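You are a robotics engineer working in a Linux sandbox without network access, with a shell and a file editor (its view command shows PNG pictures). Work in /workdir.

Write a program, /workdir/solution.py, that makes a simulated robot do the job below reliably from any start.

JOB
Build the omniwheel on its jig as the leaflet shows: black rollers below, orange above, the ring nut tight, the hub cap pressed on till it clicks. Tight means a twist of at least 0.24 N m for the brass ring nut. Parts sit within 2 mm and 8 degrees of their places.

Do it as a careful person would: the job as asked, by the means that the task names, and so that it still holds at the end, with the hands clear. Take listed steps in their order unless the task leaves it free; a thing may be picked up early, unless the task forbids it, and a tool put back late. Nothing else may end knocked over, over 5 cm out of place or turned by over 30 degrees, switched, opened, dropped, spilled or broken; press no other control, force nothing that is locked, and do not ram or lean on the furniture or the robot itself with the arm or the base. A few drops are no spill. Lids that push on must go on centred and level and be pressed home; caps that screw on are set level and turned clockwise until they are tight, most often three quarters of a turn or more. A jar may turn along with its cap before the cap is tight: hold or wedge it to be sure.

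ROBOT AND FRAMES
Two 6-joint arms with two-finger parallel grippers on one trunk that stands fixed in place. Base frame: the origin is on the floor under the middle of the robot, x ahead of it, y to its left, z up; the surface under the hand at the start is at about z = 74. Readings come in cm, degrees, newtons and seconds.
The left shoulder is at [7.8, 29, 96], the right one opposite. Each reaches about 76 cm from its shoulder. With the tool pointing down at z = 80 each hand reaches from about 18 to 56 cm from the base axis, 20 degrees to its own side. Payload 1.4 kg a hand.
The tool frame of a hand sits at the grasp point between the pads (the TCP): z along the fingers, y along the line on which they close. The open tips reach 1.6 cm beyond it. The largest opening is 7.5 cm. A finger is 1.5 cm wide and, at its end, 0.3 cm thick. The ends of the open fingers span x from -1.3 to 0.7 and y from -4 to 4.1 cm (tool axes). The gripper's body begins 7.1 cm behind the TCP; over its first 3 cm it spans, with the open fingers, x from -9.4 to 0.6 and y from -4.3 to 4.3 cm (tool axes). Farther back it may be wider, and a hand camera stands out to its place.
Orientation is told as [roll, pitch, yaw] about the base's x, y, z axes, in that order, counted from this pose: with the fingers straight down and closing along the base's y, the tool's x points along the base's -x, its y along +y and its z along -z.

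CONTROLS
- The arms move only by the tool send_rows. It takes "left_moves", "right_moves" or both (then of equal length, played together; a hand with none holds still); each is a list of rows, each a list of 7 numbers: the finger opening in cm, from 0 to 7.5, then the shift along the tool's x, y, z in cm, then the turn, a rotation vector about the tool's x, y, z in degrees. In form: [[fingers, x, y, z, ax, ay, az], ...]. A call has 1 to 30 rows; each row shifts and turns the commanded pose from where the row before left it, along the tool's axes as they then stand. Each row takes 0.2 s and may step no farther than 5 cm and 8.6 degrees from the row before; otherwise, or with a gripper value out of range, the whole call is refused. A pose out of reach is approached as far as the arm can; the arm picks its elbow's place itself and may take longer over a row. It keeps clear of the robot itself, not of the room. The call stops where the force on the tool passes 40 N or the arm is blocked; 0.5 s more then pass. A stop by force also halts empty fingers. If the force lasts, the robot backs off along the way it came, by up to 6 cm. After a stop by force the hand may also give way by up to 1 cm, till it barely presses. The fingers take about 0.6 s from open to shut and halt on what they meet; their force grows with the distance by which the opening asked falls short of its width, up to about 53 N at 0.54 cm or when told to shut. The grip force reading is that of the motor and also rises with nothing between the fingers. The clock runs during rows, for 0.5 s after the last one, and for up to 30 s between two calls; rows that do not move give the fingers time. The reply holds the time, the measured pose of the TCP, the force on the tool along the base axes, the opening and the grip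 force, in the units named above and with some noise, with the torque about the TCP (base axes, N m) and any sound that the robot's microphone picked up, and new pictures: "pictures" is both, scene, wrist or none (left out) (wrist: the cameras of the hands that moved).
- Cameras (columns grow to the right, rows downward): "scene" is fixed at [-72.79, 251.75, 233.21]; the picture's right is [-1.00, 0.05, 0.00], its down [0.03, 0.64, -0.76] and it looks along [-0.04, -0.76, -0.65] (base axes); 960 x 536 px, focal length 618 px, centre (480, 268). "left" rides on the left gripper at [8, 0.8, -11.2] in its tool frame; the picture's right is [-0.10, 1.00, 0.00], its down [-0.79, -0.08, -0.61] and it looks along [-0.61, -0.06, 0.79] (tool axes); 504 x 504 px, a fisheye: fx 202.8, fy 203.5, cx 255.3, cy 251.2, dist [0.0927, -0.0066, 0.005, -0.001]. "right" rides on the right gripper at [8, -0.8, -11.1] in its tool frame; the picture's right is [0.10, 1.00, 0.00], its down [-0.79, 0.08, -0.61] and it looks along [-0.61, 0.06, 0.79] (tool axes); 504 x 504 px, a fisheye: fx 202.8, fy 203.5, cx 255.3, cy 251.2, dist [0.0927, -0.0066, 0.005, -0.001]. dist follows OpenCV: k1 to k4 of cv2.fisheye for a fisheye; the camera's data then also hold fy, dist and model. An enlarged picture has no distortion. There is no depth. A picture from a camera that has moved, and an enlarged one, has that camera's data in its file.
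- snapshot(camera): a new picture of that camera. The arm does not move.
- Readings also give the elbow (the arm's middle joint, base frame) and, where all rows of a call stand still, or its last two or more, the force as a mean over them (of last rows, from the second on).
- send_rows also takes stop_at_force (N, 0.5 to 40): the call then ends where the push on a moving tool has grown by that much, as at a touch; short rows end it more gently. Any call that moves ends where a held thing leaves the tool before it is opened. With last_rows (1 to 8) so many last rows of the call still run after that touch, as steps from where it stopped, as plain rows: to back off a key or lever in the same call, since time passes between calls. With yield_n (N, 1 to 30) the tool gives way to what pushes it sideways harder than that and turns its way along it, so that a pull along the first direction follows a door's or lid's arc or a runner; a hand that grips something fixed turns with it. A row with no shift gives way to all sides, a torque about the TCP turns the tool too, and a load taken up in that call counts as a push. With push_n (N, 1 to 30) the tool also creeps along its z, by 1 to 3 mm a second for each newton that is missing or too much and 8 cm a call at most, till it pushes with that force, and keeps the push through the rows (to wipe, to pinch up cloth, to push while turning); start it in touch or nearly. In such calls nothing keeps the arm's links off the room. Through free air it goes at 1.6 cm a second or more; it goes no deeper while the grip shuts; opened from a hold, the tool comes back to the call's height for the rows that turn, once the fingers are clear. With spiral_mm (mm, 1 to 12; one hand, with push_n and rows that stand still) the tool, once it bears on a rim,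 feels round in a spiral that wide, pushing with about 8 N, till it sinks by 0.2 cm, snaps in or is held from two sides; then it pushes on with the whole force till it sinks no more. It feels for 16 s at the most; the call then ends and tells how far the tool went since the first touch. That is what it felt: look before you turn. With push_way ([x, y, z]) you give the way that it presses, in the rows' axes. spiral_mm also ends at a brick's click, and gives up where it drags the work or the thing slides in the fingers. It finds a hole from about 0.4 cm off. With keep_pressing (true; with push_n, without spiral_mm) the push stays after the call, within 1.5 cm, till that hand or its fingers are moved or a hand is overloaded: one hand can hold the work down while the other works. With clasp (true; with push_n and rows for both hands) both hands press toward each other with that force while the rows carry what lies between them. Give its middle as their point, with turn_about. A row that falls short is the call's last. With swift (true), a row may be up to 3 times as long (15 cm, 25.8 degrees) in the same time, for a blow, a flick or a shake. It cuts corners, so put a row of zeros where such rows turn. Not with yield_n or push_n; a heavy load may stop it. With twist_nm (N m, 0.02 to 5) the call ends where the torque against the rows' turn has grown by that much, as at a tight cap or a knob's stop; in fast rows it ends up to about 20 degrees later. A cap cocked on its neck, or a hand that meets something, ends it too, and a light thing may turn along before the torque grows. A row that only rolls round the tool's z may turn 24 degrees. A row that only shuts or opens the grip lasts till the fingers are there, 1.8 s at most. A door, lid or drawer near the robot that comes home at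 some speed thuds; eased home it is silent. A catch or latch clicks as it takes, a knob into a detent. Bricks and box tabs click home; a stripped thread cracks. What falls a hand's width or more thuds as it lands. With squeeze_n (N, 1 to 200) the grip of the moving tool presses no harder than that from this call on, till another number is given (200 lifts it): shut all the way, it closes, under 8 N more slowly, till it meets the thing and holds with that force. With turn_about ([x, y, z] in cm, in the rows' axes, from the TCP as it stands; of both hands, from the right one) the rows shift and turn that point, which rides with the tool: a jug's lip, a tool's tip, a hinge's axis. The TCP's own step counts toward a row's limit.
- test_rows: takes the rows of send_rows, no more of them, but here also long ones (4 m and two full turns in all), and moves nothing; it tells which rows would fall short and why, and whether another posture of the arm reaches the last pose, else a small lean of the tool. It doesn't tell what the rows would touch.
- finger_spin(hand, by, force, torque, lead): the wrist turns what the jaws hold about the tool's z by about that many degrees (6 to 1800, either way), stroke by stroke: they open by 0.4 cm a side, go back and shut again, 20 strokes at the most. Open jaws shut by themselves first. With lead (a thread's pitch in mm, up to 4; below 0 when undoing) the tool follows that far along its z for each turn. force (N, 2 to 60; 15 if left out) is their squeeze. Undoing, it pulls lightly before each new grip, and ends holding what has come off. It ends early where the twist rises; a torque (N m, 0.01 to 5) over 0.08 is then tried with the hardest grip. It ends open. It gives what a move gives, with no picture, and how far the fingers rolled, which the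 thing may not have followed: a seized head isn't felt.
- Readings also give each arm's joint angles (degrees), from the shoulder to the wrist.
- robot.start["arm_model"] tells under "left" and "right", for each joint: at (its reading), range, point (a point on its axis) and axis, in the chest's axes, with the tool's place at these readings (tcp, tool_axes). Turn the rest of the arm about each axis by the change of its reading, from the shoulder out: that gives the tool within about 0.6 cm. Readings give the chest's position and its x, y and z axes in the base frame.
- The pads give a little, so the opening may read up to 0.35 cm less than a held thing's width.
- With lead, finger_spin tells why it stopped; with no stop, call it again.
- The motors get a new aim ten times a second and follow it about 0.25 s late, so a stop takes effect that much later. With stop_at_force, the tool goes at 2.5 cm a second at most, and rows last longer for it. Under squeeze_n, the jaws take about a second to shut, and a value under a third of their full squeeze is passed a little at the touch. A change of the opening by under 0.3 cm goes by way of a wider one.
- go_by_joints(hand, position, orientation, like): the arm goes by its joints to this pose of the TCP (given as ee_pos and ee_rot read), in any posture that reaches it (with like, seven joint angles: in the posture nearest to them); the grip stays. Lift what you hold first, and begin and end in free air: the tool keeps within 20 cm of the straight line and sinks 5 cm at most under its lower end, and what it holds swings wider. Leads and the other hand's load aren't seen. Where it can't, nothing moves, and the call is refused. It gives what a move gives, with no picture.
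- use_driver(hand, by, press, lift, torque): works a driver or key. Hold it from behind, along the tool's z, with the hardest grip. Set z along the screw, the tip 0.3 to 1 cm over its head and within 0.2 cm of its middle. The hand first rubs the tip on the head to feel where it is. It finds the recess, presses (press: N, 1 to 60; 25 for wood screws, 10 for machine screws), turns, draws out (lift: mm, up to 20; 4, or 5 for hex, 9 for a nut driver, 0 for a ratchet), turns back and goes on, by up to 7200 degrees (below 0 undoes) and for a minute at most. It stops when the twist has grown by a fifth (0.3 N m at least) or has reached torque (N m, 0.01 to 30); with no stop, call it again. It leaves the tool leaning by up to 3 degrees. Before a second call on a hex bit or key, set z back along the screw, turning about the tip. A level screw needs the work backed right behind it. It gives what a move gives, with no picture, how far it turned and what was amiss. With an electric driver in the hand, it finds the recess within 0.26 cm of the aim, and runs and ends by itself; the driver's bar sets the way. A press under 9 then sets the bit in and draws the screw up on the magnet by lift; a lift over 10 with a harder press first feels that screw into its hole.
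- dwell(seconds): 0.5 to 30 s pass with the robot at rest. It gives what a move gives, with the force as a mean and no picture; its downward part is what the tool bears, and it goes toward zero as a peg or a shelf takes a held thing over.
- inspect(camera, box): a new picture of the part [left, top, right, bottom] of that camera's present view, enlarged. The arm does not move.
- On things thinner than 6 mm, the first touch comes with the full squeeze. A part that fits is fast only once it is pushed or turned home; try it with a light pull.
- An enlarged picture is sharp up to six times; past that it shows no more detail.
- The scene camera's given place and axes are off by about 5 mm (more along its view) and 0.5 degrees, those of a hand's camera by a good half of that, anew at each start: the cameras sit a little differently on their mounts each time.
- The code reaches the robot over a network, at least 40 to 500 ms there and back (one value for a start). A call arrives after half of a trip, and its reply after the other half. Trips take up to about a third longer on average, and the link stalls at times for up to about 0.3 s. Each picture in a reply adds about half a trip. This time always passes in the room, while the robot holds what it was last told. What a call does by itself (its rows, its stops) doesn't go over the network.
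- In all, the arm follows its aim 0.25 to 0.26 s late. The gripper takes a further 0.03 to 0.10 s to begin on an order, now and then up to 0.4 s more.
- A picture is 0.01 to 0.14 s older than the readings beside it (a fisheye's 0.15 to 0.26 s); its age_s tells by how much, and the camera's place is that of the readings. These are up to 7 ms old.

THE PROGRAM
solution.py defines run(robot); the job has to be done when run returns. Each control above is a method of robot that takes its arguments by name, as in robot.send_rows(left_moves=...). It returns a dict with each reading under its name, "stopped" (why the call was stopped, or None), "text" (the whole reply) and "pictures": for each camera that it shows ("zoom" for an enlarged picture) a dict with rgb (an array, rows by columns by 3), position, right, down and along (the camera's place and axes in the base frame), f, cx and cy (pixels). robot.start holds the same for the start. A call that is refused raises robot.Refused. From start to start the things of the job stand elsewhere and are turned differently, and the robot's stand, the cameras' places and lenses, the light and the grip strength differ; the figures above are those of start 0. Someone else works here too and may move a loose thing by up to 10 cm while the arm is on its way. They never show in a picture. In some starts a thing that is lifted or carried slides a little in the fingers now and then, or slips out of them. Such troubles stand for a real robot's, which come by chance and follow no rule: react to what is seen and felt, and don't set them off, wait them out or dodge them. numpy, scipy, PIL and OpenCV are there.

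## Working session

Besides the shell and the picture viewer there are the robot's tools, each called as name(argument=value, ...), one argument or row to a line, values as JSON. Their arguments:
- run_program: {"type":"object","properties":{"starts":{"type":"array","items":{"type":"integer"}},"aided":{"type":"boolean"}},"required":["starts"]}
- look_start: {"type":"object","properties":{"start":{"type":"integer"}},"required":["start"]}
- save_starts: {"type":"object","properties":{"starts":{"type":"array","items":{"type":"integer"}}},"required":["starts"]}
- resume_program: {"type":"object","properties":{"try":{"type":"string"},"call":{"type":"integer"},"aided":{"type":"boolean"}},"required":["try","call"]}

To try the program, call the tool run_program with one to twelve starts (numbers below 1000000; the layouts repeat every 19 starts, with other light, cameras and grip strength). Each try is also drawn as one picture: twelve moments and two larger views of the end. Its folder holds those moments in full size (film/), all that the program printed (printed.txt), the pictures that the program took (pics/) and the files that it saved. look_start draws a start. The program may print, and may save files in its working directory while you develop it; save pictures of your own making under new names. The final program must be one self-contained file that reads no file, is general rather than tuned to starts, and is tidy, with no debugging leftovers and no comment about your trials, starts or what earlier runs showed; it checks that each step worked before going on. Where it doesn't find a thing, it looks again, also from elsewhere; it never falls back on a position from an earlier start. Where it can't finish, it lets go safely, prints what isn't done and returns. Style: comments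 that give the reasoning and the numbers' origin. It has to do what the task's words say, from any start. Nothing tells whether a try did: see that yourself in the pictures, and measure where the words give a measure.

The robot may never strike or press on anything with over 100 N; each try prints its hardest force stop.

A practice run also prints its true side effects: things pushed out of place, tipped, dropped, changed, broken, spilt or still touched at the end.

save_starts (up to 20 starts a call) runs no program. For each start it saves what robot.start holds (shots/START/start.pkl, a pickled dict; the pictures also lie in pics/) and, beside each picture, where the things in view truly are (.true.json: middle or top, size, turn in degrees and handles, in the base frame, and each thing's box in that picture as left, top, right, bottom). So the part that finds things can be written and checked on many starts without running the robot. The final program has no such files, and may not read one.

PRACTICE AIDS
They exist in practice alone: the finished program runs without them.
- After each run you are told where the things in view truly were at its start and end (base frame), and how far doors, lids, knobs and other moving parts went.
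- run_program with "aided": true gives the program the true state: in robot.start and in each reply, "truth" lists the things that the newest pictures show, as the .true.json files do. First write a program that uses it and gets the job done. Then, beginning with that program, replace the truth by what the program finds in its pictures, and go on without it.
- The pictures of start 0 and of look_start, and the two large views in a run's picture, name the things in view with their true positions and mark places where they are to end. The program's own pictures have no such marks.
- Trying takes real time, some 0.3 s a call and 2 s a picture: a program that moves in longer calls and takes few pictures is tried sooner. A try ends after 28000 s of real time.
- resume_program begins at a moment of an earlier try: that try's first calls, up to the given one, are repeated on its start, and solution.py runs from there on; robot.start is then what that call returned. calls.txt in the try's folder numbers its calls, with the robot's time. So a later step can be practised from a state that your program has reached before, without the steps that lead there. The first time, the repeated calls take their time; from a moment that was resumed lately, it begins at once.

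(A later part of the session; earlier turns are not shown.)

```bash
cd /workdir && cat src/g_cell.py
```

```text
# ---------------------------------------------------------------- the work cell: getting about and finding things

def tool_turn(heading, pitch, lean=0.0, spin=0.0):
    """The tool pointing down, then tipped forward by pitch along the heading and sideways by lean."""
    return rz(heading) @ ry(-pitch) @ rx(lean) @ rz(spin) @ DOWN


def heading_to(arm, point):
    return np.degrees(np.arctan2(point[1] - arm.base[1], point[0] - arm.base[0]))


def with_camera_at(arm, eye, turn):
    return shift(*eye) @ turn @ shift(*-arm.mount[:3, 3])


def looking_at(arm, point, distance, pitch, lean=0.0):
    """A tool pose whose camera has the point at this distance, in the part of its view clear of the fingers."""
    turn = tool_turn(heading_to(arm, point), pitch, lean)
    return with_camera_at(arm, point - distance * (turn @ ry(-10))[:3, 2], turn)


def raised(pose, height):
    return shift(z=height) @ pose


def most_like(poses, pose):
    """That one of the poses which is turned most nearly like this one."""
    return poses[np.argmax((poses[:, :3, :3] * pose[:3, :3]).sum((1, 2)))]


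def placed(poses, points):
    """The points as each of the poses carries them."""
    return points @ np.swapaxes(poses[..., :3, :3], -1, -2) + poses[..., None, :3, 3]


def grid_cells(points):
    cells = np.round((points[..., :2] - GRID[0, 0, :2]) / GRID_STEP).astype(int)
    return tuple(np.moveaxis(np.clip(cells, 0, np.array(GRID.shape[:2]) - 1), -1, 0))


# Camera x, y, z, pitch and heading for the left hand; the right one mirrors them.
SURVEY = [(34, 14, 104, 22, -25), (27, 12, 102, 5, -35), (30, 34, 104, 8, 10), (46, 36, 98, 36, 8), (44, 16, 98, 38, -18)]
HEADROOM = 1.2
GOOD_SUPPORT = 0.42     # right fits have 0.6 to 0.8, wrong ones 0.3 at most
# Standard deviations of a pose, along and about x, y, z.
UNTRAINED_ARM = np.array([2, 2, 2, 5, 5, 10])
TRAINED_ARM = np.array([0.15, 0.15, 0.12, 0.4, 0.4, 0.4])
ON_THE_TABLE = np.array([1, 1, 0.12, 0.5, 0.5, 10])
ON_SOMETHING = np.array([1, 1, 0.8, 10, 10, 10])


def coloured(arm, views, kind, pose, others):
    """The share of this kind's colour where the pictures would show it at this pose."""
    pixels = np.concatenate([colour_masks(view, arm.mat)[kind.colour][own_pixels(view, kind.shape, pose, others)] for view in views])
    return pixels.sum() / max(pixels.size, 30)


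class Thing:
    def __init__(self, kind, fit):
        self.kind, self.pose, self.covariance = kind, fit.pose, fit.covariance
        self.seat = None        # the number of its seat, once it is fitted
        self.setbacks, self.tried_grips, self.laid_ready, self.doubted = 0, [], False, False

    @property
    def body(self):
        return self.kind.shape, self.pose

    @property
    def middle(self):
        return apply(self.pose, self.kind.shape.middle)

    @property
    def look(self):
        ups = (self.pose @ self.kind.turns)[:, 2, :3]
        return max(self.kind.looks, key=lambda look: (ups @ look.poses[0, 2, :3]).max())

    @property
    def place(self):
        """The point on which it stands."""
        return self.middle - apply(rz(yaw_of(self.pose @ inv(self.look.poses[0]))) @ self.look.poses[0], self.kind.shape.middle)

    @property
    def table_height(self):
        """Far out, the arm finds the table up to 4 mm higher than it is."""
        return np.clip(self.place[2], TABLE_Z, TABLE_Z + 0.4)


class Cell:
    """The two arms and what is known of the table. One arm works at a time; the other waits at its side."""

    def __init__(self, robot):
        self.arms = [Arm(robot, "left"), Arm(robot, "right")]
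        self.working = None
        self.things = []
        self.held, self.in_hand, self.grip = None, None, None
        self.clutter = np.full(GRID.shape[:2], 10.0)    # heights of everything that has no model

    @property
    def jig(self):
        return self.things[0]

    def every(self, kind):
        return [thing for thing in self.things if thing.kind is kind]

    def wheel(self):
        return [thing for thing in self.things if thing.seat is not None]

    def loose(self):
        return [thing for thing in self.things if thing.kind.grips and thing.seat is None]

    def bodies(self, *left_out):
        return [thing.body for thing in self.things if thing is not self.held and thing not in left_out]

    def nearer_arm(self, point):
        return min(self.arms, key=lambda arm: norm(point - arm.base) - 4 * (arm is self.working))

    # ---- getting about

    def roof(self, *left_out):
        """The height over the table above which the hand is free, with 1.5 cm to spare at the sides."""
        heights = self.clutter.copy()
        for shape, pose in self.bodies(*left_out):
            points = apply(pose, shape.edges[:, :3])
            np.maximum.at(heights, grid_cells(points), points[:, 2] - TABLE_Z)
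        return cv2.dilate(heights, cv2.getStructuringElement(cv2.MORPH_ELLIPSE, (7, 7)))

    def lift_needed(self, arm, tools):
        skin = [finger_skin(arm.gap), finger_skin(max(arm.opening, arm.gap)), PALM_SKIN]
        if self.held:
            skin.append(apply(self.in_hand, self.held.kind.shape.edges[::5, :3]))
        points = placed(np.asarray(tools), np.vstack(skin))
        return np.maximum((self.roof()[grid_cells(points)] + TABLE_Z + HEADROOM - points[..., 2]).max(-1), 0)

    def _route(self, arm, goal, descent, detour):
        """Straight up till the hand is free, across by the joints, and straight down."""
        start = arm.pose
        rise, fall = np.maximum(self.lift_needed(arm, [start, goal]), [0, descent]) + detour
        first, last = arm.joints_for(raised(start, rise)), arm.joints_for(raised(goal, fall))
        way = [arm.true_frames(joints)[-1] for joints in np.linspace(first, last, int(np.abs(last - first).max() / 2) + 2)]
        lifts = np.pad(self.lift_needed(arm, way), 1)
        lifts = np.minimum(np.maximum.accumulate(lifts)[2:], np.maximum.accumulate(lifts[::-1])[:1:-1])
        legs = [[arm.joints_for(raised(tool, lift)) for tool, lift in zip(way, lifts)] + [last]]
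        if rise > 0:
            legs.insert(0, arm.line(start, raised(start, rise)))
        if fall > 0:
            legs.append(arm.line(raised(goal, fall), goal))
        return legs

    def check_held(self, arm):
        if self.held and arm.gap < self.grip.width - 0.6:
            raise Slipped()

    def move(self, arm, goal, descent=0.0):
        """Where something unseen stops the arm, it tries again higher up."""
        for detour in (0, 4, 8):
            reply = arm.follow(*self._route(arm, goal, descent, detour), stride=2.2 if self.held else 4)
            self.check_held(arm)
            if not reply["stopped"]:
                if arm.adrift:
                    arm.anchor()
                return
        raise Unfinished("the %s arm's way is blocked" % arm.name)

    def park(self, arm):
        self.move(arm, shift(22, 42 * arm.side, 98) @ tool_turn(35 * arm.side, 10))

    def travel(self, arm, goal, descent=0.0):
        if arm is not self.working:
            self.park(self.arms[arm is self.arms[0]])
            self.working = arm
            arm.anchor()
        self.move(arm, goal, descent)

    # ---- looking

    def viewpoint(self, arm, point, distance, lean=0.0):
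        """A pose within reach and clear of everything, from which the point is seen near and from well above."""
        choices = [(distance + more, pitch) for more in range(0, 25, 3) for pitch in range(-30, 66, 5)]
        tools = np.array([looking_at(arm, point, *choice, lean) for choice in choices])
        cramped = np.maximum(5 - arm.room(arm.joints_for(tools)).min(1), 0)
        costs = [far + 0.3 * abs(pitch - 15) for far, pitch in choices] + 20 * (cramped + self.lift_needed(arm, tools))
        tool = tools[np.argmin(costs)]
        return raised(tool, self.lift_needed(arm, tool))

    def look(self, arm, point, radius, within, lean=None):
        """An enlarged picture of this ball. The hand moves only if it has to, or if a lean is asked for."""
        if lean is not None or not arm.sees(point, radius, within):
            self.travel(arm, self.viewpoint(arm, point, min(0.8 * within, 28), lean or 0))
        return arm.zoom((point, radius))

    def fit_look(self, view, shape, look, place, others):
        fit = best_fit(view, shape, shift(*place) @ look.poses, ON_SOMETHING, 2.2, others)
        # One picture tells little of the distance; it is exact once the thing is known to lie on the table.
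        level = rz(yaw_of(fit.pose @ inv(look.poses[0]))) @ look.poses[0]
        middle = apply(level, shape.middle)
        there = view.on_plane(view.pixels(apply(fit.pose, shape.middle)), TABLE_Z + middle[2])
        level = shift(*(there - middle)) @ level
        if clearance(apply(level, shape.edges[:, :3]), others).min() > -0.1:
            on_table = fit_pose(view, shape, level, ON_THE_TABLE, others)
            if on_table.support > 0.8 * fit.support:
                return on_table
        return fit

    def measure(self, view, kind, place, others):
        """The best fit of a thing of this kind, however it lies, within about 2 cm of the place."""
        fits = {look: self.fit_look(view, kind.shape, look, place, others) for look in kind.looks}
        return fits[max(fits, key=lambda look: fits[look].support - look.rarity)]

    def refine(self, arm, view, thing):
        """Brings the thing's pose up to date from a new picture. False if it is no longer there."""
        kind, others = thing.kind, self.bodies(thing)
        fit = fit_pose(view, kind.shape, thing.pose, thing.covariance + np.diag(TRAINED_ARM ** 2), others, 0.3)
        if fit.support < GOOD_SUPPORT + 0.1:
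            fresh = self.measure(view, kind, thing.place, others)
            if fresh.support > fit.support + 0.03:
                fit = fresh
        # The few edges of a small part may fit by chance, so its colour has to show too.
        there = fit.support > GOOD_SUPPORT - 0.04 and (kind.shape.radius > 3 or coloured(arm, [view], kind, fit.pose, others) > 0.35)
        if there:
            thing.pose, thing.covariance = fit.pose, fit.covariance
        return there

    # ---- the jig as the arms' common landmark

    def find_jig(self, arm, glance):
        """The first sight of the jig. Its pose, set level on the table, defines the frame in which both arms work."""
        look = FIXED_JIG.looks[0]
        for place in likely_places([glance], FIXED_JIG.colour, look)[:3]:
            view = arm.zoom((place + [0, 0, 1], 10))
            eye = view.pose[:3, 3]
            poses = np.concatenate([shift(*(eye + (place - eye) * stretch)) @ look.poses for stretch in (1, 0.93, 1.07)])
            fit = best_of(fit_pose(view, JIG, start, UNTRAINED_ARM, reach=0.45) for start in slide_search(view, JIG, poses, 3))
            if fit.support > GOOD_SUPPORT:
                if not self.things:
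                    level = shift(*fit.pose[:2, 3], TABLE_Z) @ rz(wrapped(yaw_of(fit.pose), 180))
                    self.things.append(Thing(FIXED_JIG, Fit(level, np.zeros((6, 6)))))
                known = self.jig.pose
                arm.learn(fit.pose @ rz(180 * (fit.pose[:3, 0] @ known[:3, 0] < 0)), known)
                return

    def sight_jig(self, arm):
        jig = self.jig
        if arm.sees(jig.middle, 5, 55, clear=0.6):
            view = arm.zoom((jig.middle, 9))
            fit = best_fit(view, JIG, jig.pose[None], 0.3 * UNTRAINED_ARM, 1.5, self.bodies(jig))
            if fit.support > GOOD_SUPPORT:
                arm.learn(fit.pose, jig.pose)

    # ---- finding the parts

    def glance_round(self, arm):
        taken = []
        for x, y, z, pitch, heading in SURVEY:
            self.travel(arm, with_camera_at(arm, (x, arm.side * y, z), tool_turn(arm.side * heading, pitch)))
            glance = arm.glance()
            taken.append((glance, arm.joints, arm.play))
            if arm.sightings:
                self.sight_jig(arm)
            else:
                self.find_jig(arm, glance)
        if not arm.sightings:
            raise Unfinished("the %s hand's camera can't find the jig" % arm.name)
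        if len(arm.sightings) <= len(SURVEY):
            for lean in (-25, 25):
                self.travel(arm, self.viewpoint(arm, self.jig.middle, 22, lean))
                self.sight_jig(arm)
        for glance, joints, play in taken:
            glance.view.move(arm.true_frames(joints, play)[-1] @ arm.mount @ inv(glance.view.pose))
        return [glance for glance, _, _ in taken]

    def leads(self, glances, kind, spare):
        """The likeliest looks and places of the missing things of this kind: on the table, or on the wheel."""
        faces = [apply(part.pose, part.kind.shape.edges[:, :3])[:, 2].max() for part in self.wheel() if part.kind.shape in (GREY, WHITE)]
        leads = []
        for look in [look for look in kind.looks if look.spots]:
            # A fallen part's patch of colour is less telling, so there all that is known is left out.
            known = self.bodies() if look.rarity else [thing.body for thing in self.every(kind)]
            places = list(likely_places(glances, kind.colour, look, look.floors, known=known)[:kind.count - len(self.every(kind)) + spare])
            if faces:
                floors = max(faces) - TABLE_Z + np.arange(0, 4.5 if kind.count == 1 else 0.5, 0.85)
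                over_wheel = norm(GRID - self.jig.pose[:3, 3]) < DISC_RADIUS
                places += list(likely_places(glances, kind.colour, look, floors, over_wheel, known)[:1])
            leads += [(look, place) for place in places]
        return leads

    def identify(self, glances, kinds, spare=4):
        """Takes a closer look at the likeliest places for the things that are still missing."""
        leads = {kind: self.leads(glances, kind, spare) for kind in kinds if len(self.every(kind)) < kind.count}
        while any(leads.values()):
            batch = []
            for kind in leads:
                known = self.every(kind)
                fresh = [(look, place) for look, place in leads[kind] if all(norm((place - thing.middle)[:2]) > 1.4 for thing in known)]
                missing = kind.count - len(known)
                batch += [(kind, *lead) for lead in fresh[:missing]]
                leads[kind] = fresh[missing:] if missing else []
            side = self.working.side
            for kind, look, place in sorted(batch, key=lambda lead: lead[2][1] * side < 0):
                arm = self.arms[int(place[1] < 0)]
                view = self.look(arm, place + apply(look.poses[0], kind.shape.middle), kind.shape.radius + 2, 42)
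                fit = self.measure(view, kind, place, self.bodies())
                new = all(norm(fit.pose[:3, 3] - thing.pose[:3, 3]) > 1.4 for thing in self.every(kind))
                if new and fit.support > GOOD_SUPPORT and coloured(arm, [view], kind, fit.pose, self.bodies()) > 0.45:
                    self.things.append(Thing(kind, fit))

    def carve_clutter(self, glances):
        """A place is free where any picture shows the mat, or a known thing, through it."""
        free = np.zeros((len(LEVELS), *GRID.shape[:2]), bool)
        for glance in glances:
            known = (glance.masks["green"] | outlines_of(glance.view, self.bodies())) & glance.sight
            free |= [from_above(glance.view, [known], level)[0] > 0.9 for level in LEVELS]
        free[:, GRID_X < 24] = True     # the mat ends there, in front of the robot
        self.clutter = np.r_[0, LEVELS[1:], 15][np.cumprod(~free, axis=0).sum(0)]

    def survey(self):
        glances = []
        for arm in sorted(self.arms, key=lambda arm: arm is not self.working):
            for x in (21, 27, 33) if arm.mount is arm.told_mount else ():
                arm.opening = WIDEST
                self.travel(arm, shift(x, 22 * arm.side, 88) @ tool_turn(0, -22))
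                if arm.find_mount():
                    break
            glances += self.glance_round(arm)
        self.identify(glances, SEARCH_ORDER)
        self.carve_clutter(glances)

    def search_near(self, kind, point):
        """Looks for a thing that was last seen at this point."""
        arm, glances = self.nearer_arm(point), []
        for lean in (-20, 20):
            self.travel(arm, self.viewpoint(arm, point, 30, lean))
            glances.append(arm.glance())
        self.identify(glances, [kind], spare=2)
```

```bash
cd /workdir && cat src/h_plan.py src/i_job.py
```

```text
# ---------------------------------------------------------------- choosing the arm, the grip and the place

HOVER = 2.6             # height from which the hand takes its last look before it grips
LET_GO = 0.6            # the fingers open by this much to let go in a narrow place
ANY_COST = 98
DROP_COST = 8           # for each cm that a part is left to fall


# tool: its pose. drop: how far over that pose the fingers must let go. seat, pose: the number and pose of the chosen seat.
Pick = namedtuple("Pick", "arm grip tool opening")
Place = namedtuple("Place", "tool drop seat pose")
# Where a part may go: its poses there and their costs, the height from which it is lowered, and the range of drops.
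Target = namedtuple("Target", "seats costs approach drops")


def posture_costs(arm, tools, approach):
    """Infinite out of reach. Postures near a joint's end, or with the wrist far round, are less exact."""
    joints = arm.joints_for(tools)
    room = np.minimum(arm.room(joints), arm.room(arm.joints_for(raised(tools, approach)))).min(-1)
    costs = (np.maximum(14 - room, 0) / 7) ** 2 + ((joints[..., 4] - 90) / 30) ** 2 + (joints[..., 5] / 75) ** 2
    return np.where(room > 0.5, costs, np.inf)


def crowding(gap, least, ample):
    return np.inf if gap < least else 4 * (max(ample - gap, 0) / (ample - least)) ** 2


def palm_cost(cell, tool, bodies, table=TABLE_Z):
    points = apply(tool, np.r_[PALM_SKIN, finger_skin(4)[::3]])
    overlap = (cell.clutter[grid_cells(points)] + TABLE_Z - points[:, 2]).max()
    palm = points[:len(PALM_SKIN)]
    return crowding(min(clearance(palm, bodies).min(), palm[:, 2].min() - table + 0.2), 0.4, 1.4) + 5 * max(overlap, 0)


def pick_cost(cell, thing, grip, tool):
    """What it costs to bring the open fingers down round the thing, and their opening for that."""
    others, table = cell.bodies(thing), thing.table_height
    cost = palm_cost(cell, tool, cell.bodies(), table)
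    cost += crowding(clearance(apply(tool, finger_skin(grip.width)), others).min(), 0.04, 0.2)
    choices = [(np.inf, None)]
    for margin, penalty in ((1.5, 0), (1.0, 0.7), (0.6, 2)) if cost < np.inf else ():
        opening = min(grip.width + margin, WIDEST)
        points = apply(tool, finger_skin(opening)) + np.outer([0, 0.7, 1.5], [0, 0, 1])[:, None]
        penalty += crowding(clearance(points, [thing.body]).min(), 0.03, 0.3) + crowding(points[..., 2].min() - table, 0.05, 0.24)
        gap = clearance(points, others).min()       # the neighbours' places are known to about 2 mm
        choices.append((cost + penalty + crowding(gap, 0.04, 0.5) + 4 * crowding(gap, 0.04, 0.28), opening))
    return min(choices, key=lambda choice: choice[0])


def place_cost(cell, thing, grip, tool, drops, budget):
    """What it costs to let go at this tool pose, and how far above it the fingers have to stay to clear the work."""
    others = cell.bodies(thing)
    points = apply(tool, np.r_[finger_skin(grip.width), finger_skin(grip.width + LET_GO)])
    drop = max(TABLE_Z + 0.15 - points[:, 2].min(), drops[0])
    while drop <= min(drops[1], drops[0] + budget / DROP_COST):
        gaps = clearance(points + [0, 0, drop], others)
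        if gaps.min() > 0.08:
            return DROP_COST * (drop - drops[0]) + palm_cost(cell, raised(tool, drop), others), drop
        points, drop = points[gaps < 0.25], drop + 0.1 - gaps.min()
    return np.inf, None


def cheapest(rough_costs, further_cost, limit):
    """Goes through the candidates by their rough cost, and works out the rest only while they may still win."""
    best = (limit, None, None)
    for index in np.argsort(rough_costs):
        budget = best[0] - rough_costs[index]
        if budget <= 0:
            break
        cost, detail = further_cost(index, budget)
        if cost < budget:
            best = (rough_costs[index] + cost, index, detail)
    return best


def best_place(cell, arm, thing, grip, target, limit):
    tools = np.asarray(target.seats)[:, None] @ thing.kind.turns @ grip.tool
    rough = (posture_costs(arm, tools, target.approach) + np.reshape(target.costs, (-1, 1))).ravel()
    tools = tools.reshape(-1, 4, 4)
    cost, index, drop = cheapest(rough, lambda index, budget: place_cost(cell, thing, grip, tools[index], target.drops, budget), limit)
    if index is None:
        return cost, None
    seat = index // len(thing.kind.turns)
    return cost, Place(tools[index], drop, seat, target.seats[seat])


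def make_plan(cell, thing, target, limit):
    """The cheapest pick and place, under the limit, that bring the thing to the target in one grip; or None."""
    best = None
    for arm in sorted(cell.arms, key=lambda arm: norm(thing.middle - arm.base)):
        for grip in thing.kind.grips:
            tools = thing.pose @ thing.kind.turns @ grip.tool
            rough = posture_costs(arm, tools, HOVER) + grip.cost + 1.5 * thing.tried_grips.count(grip) + (arm is not cell.working)
            picking, index, opening = cheapest(rough, lambda index, _: pick_cost(cell, thing, grip, tools[index]), limit)
            if index is not None:
                placing, place = best_place(cell, arm, thing, grip, target, limit - picking)
                if place:
                    best, limit = (Pick(arm, grip, tools[index], opening), place), picking + placing
    return best


def in_the_way(cell, thing, target):
    """The loose part that keeps the hand from this thing, if there is one."""
    loose = [other for other in cell.loose() if other is not thing]
    bare = copy(cell)
    bare.things = [other for other in cell.things if other not in loose]
    plan = make_plan(bare, thing, target, ANY_COST)
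    if plan and loose:
        points = apply(plan[0].tool, np.r_[PALM_SKIN, finger_skin(plan[0].opening)])
        nearest = min(loose, key=lambda other: clearance(points, [other.body]).min())
        if clearance(points, [nearest.body]).min() < 0.5:
            return nearest
    return None


def reach_over(cell, thing):
    """The arm and the tool's pose that lay the shut fingers on top of the thing, and how far beyond its middle they get.
    With the hand on its side the camera is clear of the table, so the fingers can lie almost flat."""
    tips = FINGER_SOLID.skin(np.arange(-2, TIP + 0.01, 0.2), 0.2)
    tips = np.r_[tips, tips * [1, -1, 1]]
    for beyond in (2.0, 1.5, 1.1, 0.8, 0.5, 0.2):
        choices = []
        for arm, pitch, spin in product(cell.arms, range(45, 76, 3), (-90, 90)):
            heading = heading_to(arm, thing.middle)
            tool = shift(*thing.middle) @ rz(heading) @ shift(beyond) @ tool_turn(0, pitch, spin=spin) @ shift(z=-TIP)
            heights = np.arange(3, 0, -0.05)
            clear = clearance(apply(tool, tips) + np.outer(heights, [0, 0, 1])[:, None], [thing.body]).min(1) > 0
            tool = raised(tool, heights[np.argmin(clear)])
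            cost = posture_costs(arm, tool[None], 1.5)[0] + palm_cost(cell, tool, cell.bodies(), thing.table_height)
            fingers = apply(tool, finger_skin(0))
            cost += crowding(min(clearance(fingers, cell.bodies(thing)).min(), fingers[:, 2].min() - thing.table_height + 0.2), 0.2, 0.8)
            choices.append((np.inf if clear.all() else cost, arm, tool))
        cost, arm, tool = min(choices, key=lambda choice: choice[0])
        if cost < 15:
            return arm, tool, beyond
    return None


def widest_stroke(cell, nut):
    """The arm, the grip and the first and last yaw of the longest clockwise stroke round the nut.
    The more upright the hand, the less the twist pulls the wheel sideways."""
    choices, angles = [], np.arange(0, 121, 8)
    for arm, grip in product(cell.arms, pitched_grips((0, 0, 0.9), [0], 0.62, 3.36, pitches=range(0, 50, 6))):
        heading, ends = heading_to(arm, nut.middle), []
        for sense in (1, -1):
            tools = shift(*nut.pose[:3, 3]) @ np.array([rz(heading + sense * angle) for angle in angles]) @ grip.tool
            fine = arm.room(arm.joints_for(tools)).min(1) > 3
            fine &= [palm_cost(cell, raised(tool, -THREAD), cell.bodies(nut)) < 2 for tool in tools]
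            ends.append(heading + sense * angles[np.cumprod(fine).sum() - 1] * fine[0])
        choices.append((ends[0] - ends[1] + tilt_of(grip.tool), arm, grip, *ends))
    return max(choices, key=lambda choice: choice[0] * (choice[3] > choice[4]))[1:]


# ---------------------------------------------------------------- taking parts and setting them down

SQUEEZE = 20
SLOWLY = 0.3        # cm a row: at this speed, meeting the table or the work is a light touch
IN_HAND = np.array([0.3, 0.04, 0.3, 3, 6, 2])       # how far a held part may be off its planned pose, in tool axes
ON_THE_WORK = np.array([0.3, 0.3, 0.3, 5, 5, 5])
READY_SPOT = np.array([36, 0, TABLE_Z])             # both hands can stand upright here and turn every way


class Handler(Cell):

    def lose(self, thing, near):
        self.things.remove(thing)
        self.search_near(thing.kind, near)

    def confirm(self, thing):
        """Looks whether the thing is still in its place, and searches round about if it isn't."""
        arm = self.nearer_arm(thing.middle)
        there = self.refine(arm, self.look(arm, thing.middle, thing.kind.shape.radius + 2, 24), thing)
        if not there:
            self.lose(thing, thing.middle)
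        return there

    def pick_up(self, thing, pick):
        """False if the last look finds the thing moved, or if the fingers don't close on it as planned."""
        arm, planned = pick.arm, thing.pose
        arm.opening = pick.opening
        self.travel(arm, raised(pick.tool, HOVER), descent=1)
        thing.tried_grips.append(pick.grip)
        if not self.refine(arm, arm.zoom((thing.middle, thing.kind.shape.radius + 1.5)), thing):
            return False
        thing.pose = most_like(thing.pose @ thing.kind.turns, planned)
        moved = difference(planned, thing.pose)
        if norm(moved[:3]) > 1.1 or norm(moved[3:]) > 10:
            return False
        tool = thing.pose @ inv(planned) @ pick.tool
        arm.settle(raised(tool, 1.7), 0.15)
        if arm.settle(tool, 0.1, SLOWLY) > 0.3:
            return False
        arm.set_fingers(0, squeeze_n=SQUEEZE)
        if not -0.4 < arm.gap - pick.grip.width < 0.25:
            arm.set_fingers(pick.opening)
            return False
        self.held, self.in_hand, self.grip = thing, inv(pick.grip.tool), pick.grip
        arm.burden = thing.kind.weight
        return True

    def let_go(self, arm):
        arm.set_fingers(self.grip.width + (LET_GO if self.held.kind.shape is ROLLER else 1.4))
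        self.held.pose, self.held.covariance = arm.pose @ self.in_hand, np.diag(ON_THE_WORK ** 2)
        self.held, arm.burden = None, 0.0

    def free_spots(self, thing):
        """A few places with room all round, near the spot that suits both hands best; the more upright, the better."""
        looks = thing.kind.looks[:thing.kind.looks.index(thing.look) + 1]
        ways = [(rz(yaw) @ look.poses[0], 45 * rank + 10 * (abs(yaw) > 45))
                for rank, look in enumerate(looks[-2:]) for yaw in (-100, -40, 0, 40, 100)]
        size = norm(apply(looks[-1].poses[0], thing.kind.shape.edges[:, :3])[:, :2]).max()
        room = GRID_STEP * cv2.distanceTransform(np.uint8(self.roof(thing) < 0.1), cv2.DIST_L2, 5) + 1.5 - size
        costs = 0.25 * norm(GRID - READY_SPOT) + 1.5 * np.maximum(4 - room, 0)
        costs[(room < 1.2) | (GRID[..., 0] < 27 + size) | (norm(GRID - self.jig.pose[:3, 3]) < 10 + size)] = 99
        seats, seat_costs = [], []
        for _ in range(6):
            spot = GRID.reshape(-1, 3)[costs.argmin()]
            seats += [shift(*spot) @ pose for pose, _ in ways]
            seat_costs += [costs.min() + cost for _, cost in ways]
            costs[norm(GRID - spot) < 8] = 99
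        return Target(seats, seat_costs, HOVER, (0.0, 1.0))

    def set_down(self, arm, place):
        thing = self.held
        self.travel(arm, raised(place.tool, place.drop + 1.2), descent=1)
        arm.glide(raised(place.tool, place.drop - 0.1), SLOWLY)
        self.check_held(arm)
        self.let_go(arm)
        thing.pose, thing.laid_ready, thing.tried_grips = place.pose, True, []

    def put_away(self, arm):
        """Lays the held part on a free spot: level, or askew if it has turned too far in the fingers for that."""
        spots = self.free_spots(self.held)
        for grip in (Grip(inv(self.in_hand), self.grip.width), self.grip):
            _, place = best_place(self, arm, self.held, grip, spots, ANY_COST)
            if place:
                return self.set_down(arm, place)
        raise Unfinished("there is no room to lay the %s down" % self.held.kind.name)

    def draw_near(self, thing):
        """Presses lightly on a part that is beyond the grip's reach and draws it toward the shoulder."""
        reach = reach_over(self, thing)
        if reach is None:
            return False
        (arm, tool, beyond), planned = reach, thing.middle
        arm.opening = 0
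        self.travel(arm, raised(tool, 1.2), descent=1)
        self.refine(arm, arm.zoom((thing.middle, thing.kind.shape.radius + 1.5)), thing)
        if norm(thing.middle - planned) > 1:
            return True
        tool, inward = shift(*(thing.middle - planned)) @ tool, unit((arm.base - planned) * [1, 1, 0])
        stroke = 4 * inward
        if thing.kind.shape is ROLLER:
            # Across its axis it rolls, at half the finger's speed; the stroke ends before the tip is over its crest.
            axis = thing.pose[:3, 0]
            stroke = 1.8 * beyond * inward + (4 - 1.8 * beyond) * (axis @ inward) * axis
        arm.settle(raised(tool, 0.4), 0.15)
        arm.glide(tool, press=2)
        arm.glide(shift(*stroke) @ tool, stride=0.4, press=2)
        arm.glide(raised(arm.pose, 1.5))
        thing.pose, thing.covariance = shift(*stroke / 2) @ thing.pose, np.diag(ON_THE_TABLE ** 2)
        return True

    def move_aside(self, thing, depth=0):
        """Lays the thing on a free spot, or takes a step toward that. False if nothing can be done."""
        spots = self.free_spots(thing)
        plan = make_plan(self, thing, spots, ANY_COST)
        if plan:
            if self.pick_up(thing, plan[0]):
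                self.set_down(self.working, plan[1])
            return True
        blocker = in_the_way(self, thing, spots) if depth < 2 else None
        if blocker and (not self.confirm(blocker) or self.move_aside(blocker, depth + 1)):
            return True
        return norm((thing.middle - self.nearer_arm(thing.middle).base)[:2]) > 45 and self.draw_near(thing)
```

```bash
cd /workdir && cat src/j_build.py
```

```text
# ---------------------------------------------------------------- building the wheel

WORK_AT_REST = np.array([0.3, 0.3, 0.2, 1, 1, 3])
PLAY_IN_JIG = np.array([0.15, 0.15, 0.1, 1.5, 1.5, 3])
PLAY_IN_SEAT = np.array([0.06, 0.06, 0.03, 0.5, 0.5, 1.5])
# The torque reading holds up to about 0.15 N m of the joints' friction, so this much leaves the 0.24 N m a wide margin.
TIGHT = 0.5


def in_axes_of(pose, spread):
    axes = np.kron(np.eye(2), pose[:3, :3])
    return axes * spread ** 2 @ axes.T


def turned_about(point, angle, pose):
    return shift(*point) @ rz(angle) @ shift(*-point) @ pose


class Assembler(Handler):
    """Fitted parts are kept at their nominal poses. Each picture of the wheel tells how far the arm finds it off them."""

    def seats_of(self, kind):
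        return self.every(kind.holder)[0].pose @ kind.seats

    def free_seats(self, kind):
        taken = [thing.seat for thing in self.every(kind)]
        costs = [np.inf if number in taken else 0 for number in range(kind.count)]
        return Target(self.seats_of(kind), costs, kind.entry + 1, kind.drops)

    # ---- seeing the work

    def sight_work(self, view, doubtful=None):
        """Moves the view to where it fits the jig and the wheel, and gives the motion from their nominal
        pose to the one at which the arm finds them. None if the picture doesn't show them."""
        pivot, offset = raised(self.jig.pose, 4), np.eye(4)
        wheel = [part for part in self.wheel() if part is not doubtful]
        stages = [([self.jig, *wheel], WORK_AT_REST, [(0, 0.25), (0, 0.6)])]
        if wheel:
            stages.append((wheel, PLAY_IN_JIG, [(yaw, 0.3) for yaw in (-3.5, 0, 3.5)]))
        for parts, spread, starts in stages:
            group = Group([(part.kind.shape, inv(pivot) @ part.pose) for part in parts])
            others = self.bodies(*parts) + ([(self.held.kind.shape, inv(offset) @ self.held.pose)] if self.held else [])
            fit = best_of(fit_pose(view, group, pivot @ rz(yaw), spread, others, reach) for yaw, reach in starts)
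            view.move(pivot @ inv(fit.pose))
            offset = offset @ fit.pose @ inv(pivot)
        return offset if fit.support > 0.33 else None

    def sight_held(self, view, tool):
        """Finds how the part lies between the fingers, since it may have slid."""
        shape, pose, spread = self.held.kind.shape, tool @ self.in_hand, in_axes_of(tool, IN_HAND)
        fit = best_of(fit_pose(view, shape, pose, spread, self.bodies(), reach) for reach in (0.2, 0.5))
        if fit.support > GOOD_SUPPORT:
            self.in_hand = inv(tool) @ fit.pose
        return fit.support > GOOD_SUPPORT

    def line_up(self, arm, seat, seen_before=True):
        """From a picture of the held part and the work: the tool's pose that has the part in this seat,
        and how far over that the fingers must let go. None if the picture doesn't show them, or the wheel is tipped."""
        held, kind = self.held, self.held.kind
        self.check_held(arm)
        held.pose = arm.pose @ self.in_hand
        view = arm.zoom((held.middle, min(kind.shape.radius, 5) + 0.6), (self.every(kind.holder)[0].middle, 5.3))
        offset = self.sight_work(view)
        if offset is None or tilt_of(offset) > 2:
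            return None
        # Close to a far seat, the hub hides the part; then the last sight of it has to do.
        if not self.sight_held(view, inv(offset) @ arm.pose) and not seen_before:
            return None
        tool = most_like(self.seats_of(kind)[seat] @ kind.turns @ inv(self.in_hand), arm.pose)
        _, drop = place_cost(self, held, Grip(inv(self.in_hand), self.grip.width), tool, (kind.drops[0], kind.mouth), np.inf)
        return offset @ tool, min(kind.mouth, kind.drops[1] + 0.25) if drop is None else drop

    def sits(self, arm, views, part):
        """Whether the pictures show the part in its seat, and no better anywhere near it."""
        kind, others = part.kind, self.bodies(part)
        snug = fit_pose(views, kind.shape, part.pose, PLAY_IN_SEAT, others, 0.15)
        starts = [part.pose @ shift(0, aside, up) for aside, up in ((0, 0.2), (-0.3, 0.45), (0.3, 0.45))]
        loose = best_of(fit_pose(views, kind.shape, start, ON_THE_WORK, others, 0.25) for start in starts)
        off = difference(most_like(part.pose @ kind.turns, loose.pose), loose.pose)
        astray = (norm(off[:3]) > 0.2 or norm(off[3:]) > 7) and loose.support > snug.support + 0.06
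        return snug.support > 0.35 and not astray and (kind.count == 1 or coloured(arm, views, kind, part.pose, others) > 0.5)

    def inspect(self, arm, kind):
        """Looks from two sides, and in doubt from three more, whether the fitted parts of this kind sit.
        Those that don't are loose parts again, wherever they lie."""
        doubtful = [part for part in self.wheel() if part.kind is kind]
        middle = np.r_[self.jig.middle[:2], doubtful[0].middle[2]]
        for leans in ((-20, 20), (32, 5, -32)):
            views = [self.look(arm, middle, 7, 25, lean) for lean in leans]
            offsets = {view: self.sight_work(view, doubtful[0] if kind.count == 1 else None) for view in views}
            clear = [view for view in views if offsets[view] is not None]
            doubtful = [part for part in doubtful if not (clear and self.sits(arm, clear, part))]
            if not doubtful:
                # The hub can turn by some degrees in its socket.
                for part in self.wheel():
                    part.pose = turned_about(self.jig.middle, yaw_of(offsets[clear[0]]), part.pose)
                return
        for part in doubtful:
            part.seat, others = None, self.bodies(part)
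            starts = [part.pose @ shift(0, aside, up) for aside in (-0.4, 0.4) for up in np.arange(0.4, kind.mouth + 0.3, 0.5)]
            fit = best_of(fit_pose(views, kind.shape, start, ON_SOMETHING, others, 0.4) for start in starts)
            part.pose, part.covariance = fit.pose, fit.covariance
            if fit.support < GOOD_SUPPORT:
                self.lose(part, middle)

    # ---- fitting a part

    def lower(self, arm, goal, drop):
        """Down by stages. The arm is soft, so a part that is caught only holds it back, with about 3 N for each cm.
        A part on the wheel's axis is then turned to and fro, which lets it find its way."""
        kind = self.held.kind
        for height in [*np.arange(kind.mouth - 0.8, drop + 0.4, -1.3), drop]:
            stage = raised(goal, height)
            arm.glide(stage, SLOWLY)
            if arm.pose[2, 3] > stage[2, 3] + 0.35 and kind.count == 1:
                axis = (stage @ self.in_hand)[:3, 3]
                arm.follow(*[[arm.joints_for(turned_about(axis, angle, stage))] for angle in (2, 4, 1, -2, -4, -1, 3, -3, 0)])
            self.check_held(arm)
            if arm.pose[2, 3] > stage[2, 3] + 0.35:
                return False
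        return True

    def height_in_seat(self, arm, seat):
        """How far a picture shows the held part over its seat; infinite unless it is right in line with it."""
        sight = self.line_up(arm, seat)
        if sight is None:
            return np.inf
        seated = sight[0] @ self.in_hand
        off = difference(seated, arm.pose @ self.in_hand)
        leeway = [0.3, 0.19] if self.held.kind.shape is ROLLER else 0.16
        return off[2] if norm(off[:2] @ rz(yaw_of(seated))[:2, :2] / leeway) < 1 and norm(off[3:]) < 5 else np.inf

    def press_cap(self, arm):
        """Presses harder step by step till the cap clicks, which takes about 11 N."""
        joints, clicked = arm.joints, False
        for force in (4, 8, 12, 15, 18):
            reply = arm.follow([joints], press=force, stride=1, squeeze_n=2 * SQUEEZE)
            clicked = any(sound in str(reply.get("heard")) for sound in ("snap", "click"))
            if clicked or reply["stopped"]:
                break
        arm.follow([joints], press=1.5, stride=1)
        return clicked or self.height_in_seat(arm, 0) < 0.12

    def insert(self, arm, place):
        """Steers the held part over its seat by sight and lowers it; where it catches, lifts it and tries again."""
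        kind = self.held.kind
        for height in (1, 4):
            self.travel(arm, raised(place.tool, kind.entry + height), descent=1)
            sight = self.line_up(arm, place.seat, seen_before=False)
            if sight:
                break
        else:
            return False
        if kind.entry > kind.mouth:
            arm.settle(raised(sight[0], kind.entry + 0.4), 0.15)
        # Seen end on, a roller's place along its axis may be off by as much as its pocket allows, so later tries vary that.
        for along in (0, 0, -0.1, 0.1, -0.17, 0.17):
            arm.settle(raised(sight[0], kind.mouth + 0.3), 0.12)
            goal, drop = sight = self.line_up(arm, place.seat) or sight
            goal = goal @ shift(*along * (kind.shape is ROLLER) * self.in_hand[:3, 0])
            # A part that has turned far in the fingers asks for a pose that the arm can't take.
            if arm.settle(raised(goal, kind.mouth + 0.3)) > 0.5:
                break
            if self.lower(arm, goal, drop) and self.height_in_seat(arm, place.seat) < drop + 0.3:
                if kind is not HUB_CAP or self.press_cap(arm):
                    return True
        return False

    # ---- the nut

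    def sight_nut(self, arm, nut):
        """The nut's place as the arm finds it, and its height over its seat. None if it isn't on the stud."""
        view = arm.zoom((nut.middle - [0, 0, 1.5], 5.5))
        offset = self.sight_work(view)
        starts = [raised(nut.pose, -sunk) for sunk in (-0.15, 0.15)]
        fit = best_of(fit_pose(view, NUT, start, [0.1, 0.1, 0.3, 3, 3, 1], self.bodies(nut), 0.3) for start in starts)
        if offset is None or fit.support < 0.35:
            return None, None
        nut.pose = fit.pose
        return (offset @ fit.pose)[:3, 3], fit.pose[2, 3] - self.seats_of(RING_NUT)[0, 2, 3]

    def tighten(self, arm, stroke):
        """Turns on in small steps; once the nut stands, the soft arm winds up by about 0.13 N m a degree. True when tight."""
        angle = 3
        while angle < len(stroke) and not arm.follow([stroke[angle]], press=3)["stopped"]:
            if arm.torque[2] >= TIGHT:
                return True
            angle += int(np.clip((TIGHT - arm.torque[2]) / 0.13 + 1, 1, 4))
        return False

    def screw_down(self, nut):
        """Runs the nut down stroke by stroke with a light grip, then tightens it with a hard one. True when it is tight."""
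        arm, grip, first, last = widest_stroke(self, nut)
        seat = self.seats_of(RING_NUT)[0]
        nut.pose = raised(seat, np.clip(nut.pose[2, 3] - seat[2, 3], 0, THREAD))
        arm.opening = grip.width + 1.3
        self.travel(arm, raised(shift(*nut.pose[:3, 3]) @ rz(first) @ grip.tool, 1.5), descent=1)
        stalled, turned, turned_low = False, 0, 0
        for _ in range(12 + int(9 * 360 / (first - last))):
            place, height = self.sight_nut(arm, nut)
            if place is None or (turned > 900 and height > THREAD - 0.1):
                return False
            # A stroke's postures, degree by degree.
            stroke = [arm.joints_for(shift(*place) @ rz(yaw) @ grip.tool) for yaw in np.arange(first, last, -1)]
            home = height < 0.2 and (stalled or turned_low > 700)
            arm.settle(shift(*place) @ rz(first) @ grip.tool, 0.12)
            arm.set_fingers(0, squeeze_n=40 if home else 12)
            gripped = abs(arm.gap - grip.width) < 0.45
            tight = gripped and home and self.tighten(arm, stroke)
            if gripped and not home:
                # A stop takes a quarter of a second to act, so the last turn is made slowly.
                stopped = arm.follow(stroke[::4], swing=8.2 if height > 0.2 else 4, press=1.5, twist_nm=0.2)["stopped"]
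                stalled = bool(stopped)     # by the twist, or because the fingers have slid off a nut that stands
                turned += (first - last) * (not stopped)
                turned_low += (first - last) * (not stopped and height < 0.2)
            arm.follow([arm.joints])
            arm.set_fingers(grip.width + 1.3)
            if tight:
                return True
            arm.follow(stroke[np.argmin(norm(stroke - arm.joints))::-4])
        raise Unfinished("the ring nut won't run home")

    # ---- the order of work

    def next_part(self, kind):
        """The loose thing to deal with now: first what would be buried under the wheel or lies on it, then the handiest part."""
        def in_the_works(thing):
            low = thing.middle[2] < TABLE_Z + 3.5
            return norm((thing.middle - self.jig.middle)[:2]) < 7.5 and (kind in (WHEEL_HUB, GREY_DISC) or not low)

        things = [thing for thing in self.loose() if thing.kind is kind or (in_the_works(thing) and thing.setbacks < 2)]
        return min(things, key=lambda thing: (thing.setbacks + len(thing.tried_grips) // (6 if in_the_works(thing) else 2),
                                              not in_the_works(thing), thing.kind is kind, not thing.laid_ready,
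                                              norm(thing.middle - self.working.base)))

    def finish_off(self, thing, seat):
        """What is left to do once a part lies in its seat."""
        if thing.kind is not RING_NUT or self.screw_down(thing):
            thing.seat, thing.pose = seat, self.seats_of(thing.kind)[seat]
            self.inspect(self.working, thing.kind)

    def work_on(self, kind):
        """One step toward having all parts of this kind in their seats."""
        thing = self.next_part(kind)
        if not self.confirm(thing):
            return
        plan = None
        if thing.kind is kind:
            target = self.free_seats(kind)
            gaps = norm(target.seats[:, :3, 3] - thing.pose[:3, 3]) + target.costs
            # A nut that has taken the thread must not be lifted: the wheel would come along.
            threaded = kind is RING_NUT and gaps.min() < THREAD - 0.2
            if threaded or (gaps.min() < kind.drops[0] + 0.35 and not thing.doubted):
                thing.doubted = True
                return self.finish_off(thing, gaps.argmin())
            plan = make_plan(self, thing, target, EASY_COST * (1 + thing.laid_ready))
        if plan is None:
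            thing.setbacks += not self.move_aside(thing)
            if thing.setbacks > 3:
                raise Unfinished("neither hand can get at the " + thing.kind.name)
        elif self.pick_up(thing, plan[0]):
            if self.insert(self.working, plan[1]):
                self.let_go(self.working)
                self.finish_off(thing, plan[1].seat)
            else:
                self.put_away(self.working)
                thing.tried_grips = [plan[0].grip] * 2
                if self.wheel():
                    self.inspect(self.working, max((part.kind for part in self.wheel()), key=LEAFLET.index))

    def missing(self):
        """The kinds that aren't yet all in their seats, in the leaflet's order."""
        return [kind for kind in LEAFLET if sum(part.kind is kind for part in self.wheel()) < kind.count]

    def build(self):
        steps, searches = dict.fromkeys(LEAFLET, 0), 0
        while self.missing():
            kind = self.missing()[0]
            steps[kind] += 1
            if steps[kind] > 20 + 5 * kind.count:
                raise Unfinished("the %s won't go in" % kind.name)
            if not any(thing.kind is kind for thing in self.loose()):
                searches += 1
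                if searches > 3:
                    raise Unfinished("a %s is nowhere to be seen" % kind.name)
                self.survey()
                continue
            searches = 0
            try:
                self.work_on(kind)
            except Slipped:
                self.recover(kind)

    def recover(self, kind):
        """A part that slipped over a free seat is looked for there first; any other, round the place where it fell."""
        fallen = self.held
        self.let_go(self.working)
        target = self.free_seats(kind)
        gaps = norm(target.seats[:, :2, 3] - fallen.pose[:2, 3]) + target.costs
        if fallen.kind is kind and gaps.min() < 1:
            fallen.pose = raised(target.seats[gaps.argmin()], kind.drops[0])
        else:
            self.lose(fallen, np.r_[fallen.middle[:2], TABLE_Z])

    def clear_off(self):
        """Lays down what is still held and takes both hands away."""
        try:
            if self.held:
                self.put_away(self.working)
        except Slipped:
            self.held = None
        self.park(self.working)


def do_job(assembler, robot):
    for stage in (assembler.build, assembler.clear_off):
        try:
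            stage()
        except (Unfinished, robot.Refused) as trouble:
            print("Stopped:", trouble)
    if assembler.missing():
        print("Not fitted:", ", ".join(kind.name for kind in assembler.missing()))
    else:
        print("The omniwheel is built: all parts sit, the ring nut is tight and the hub cap is on.")
```

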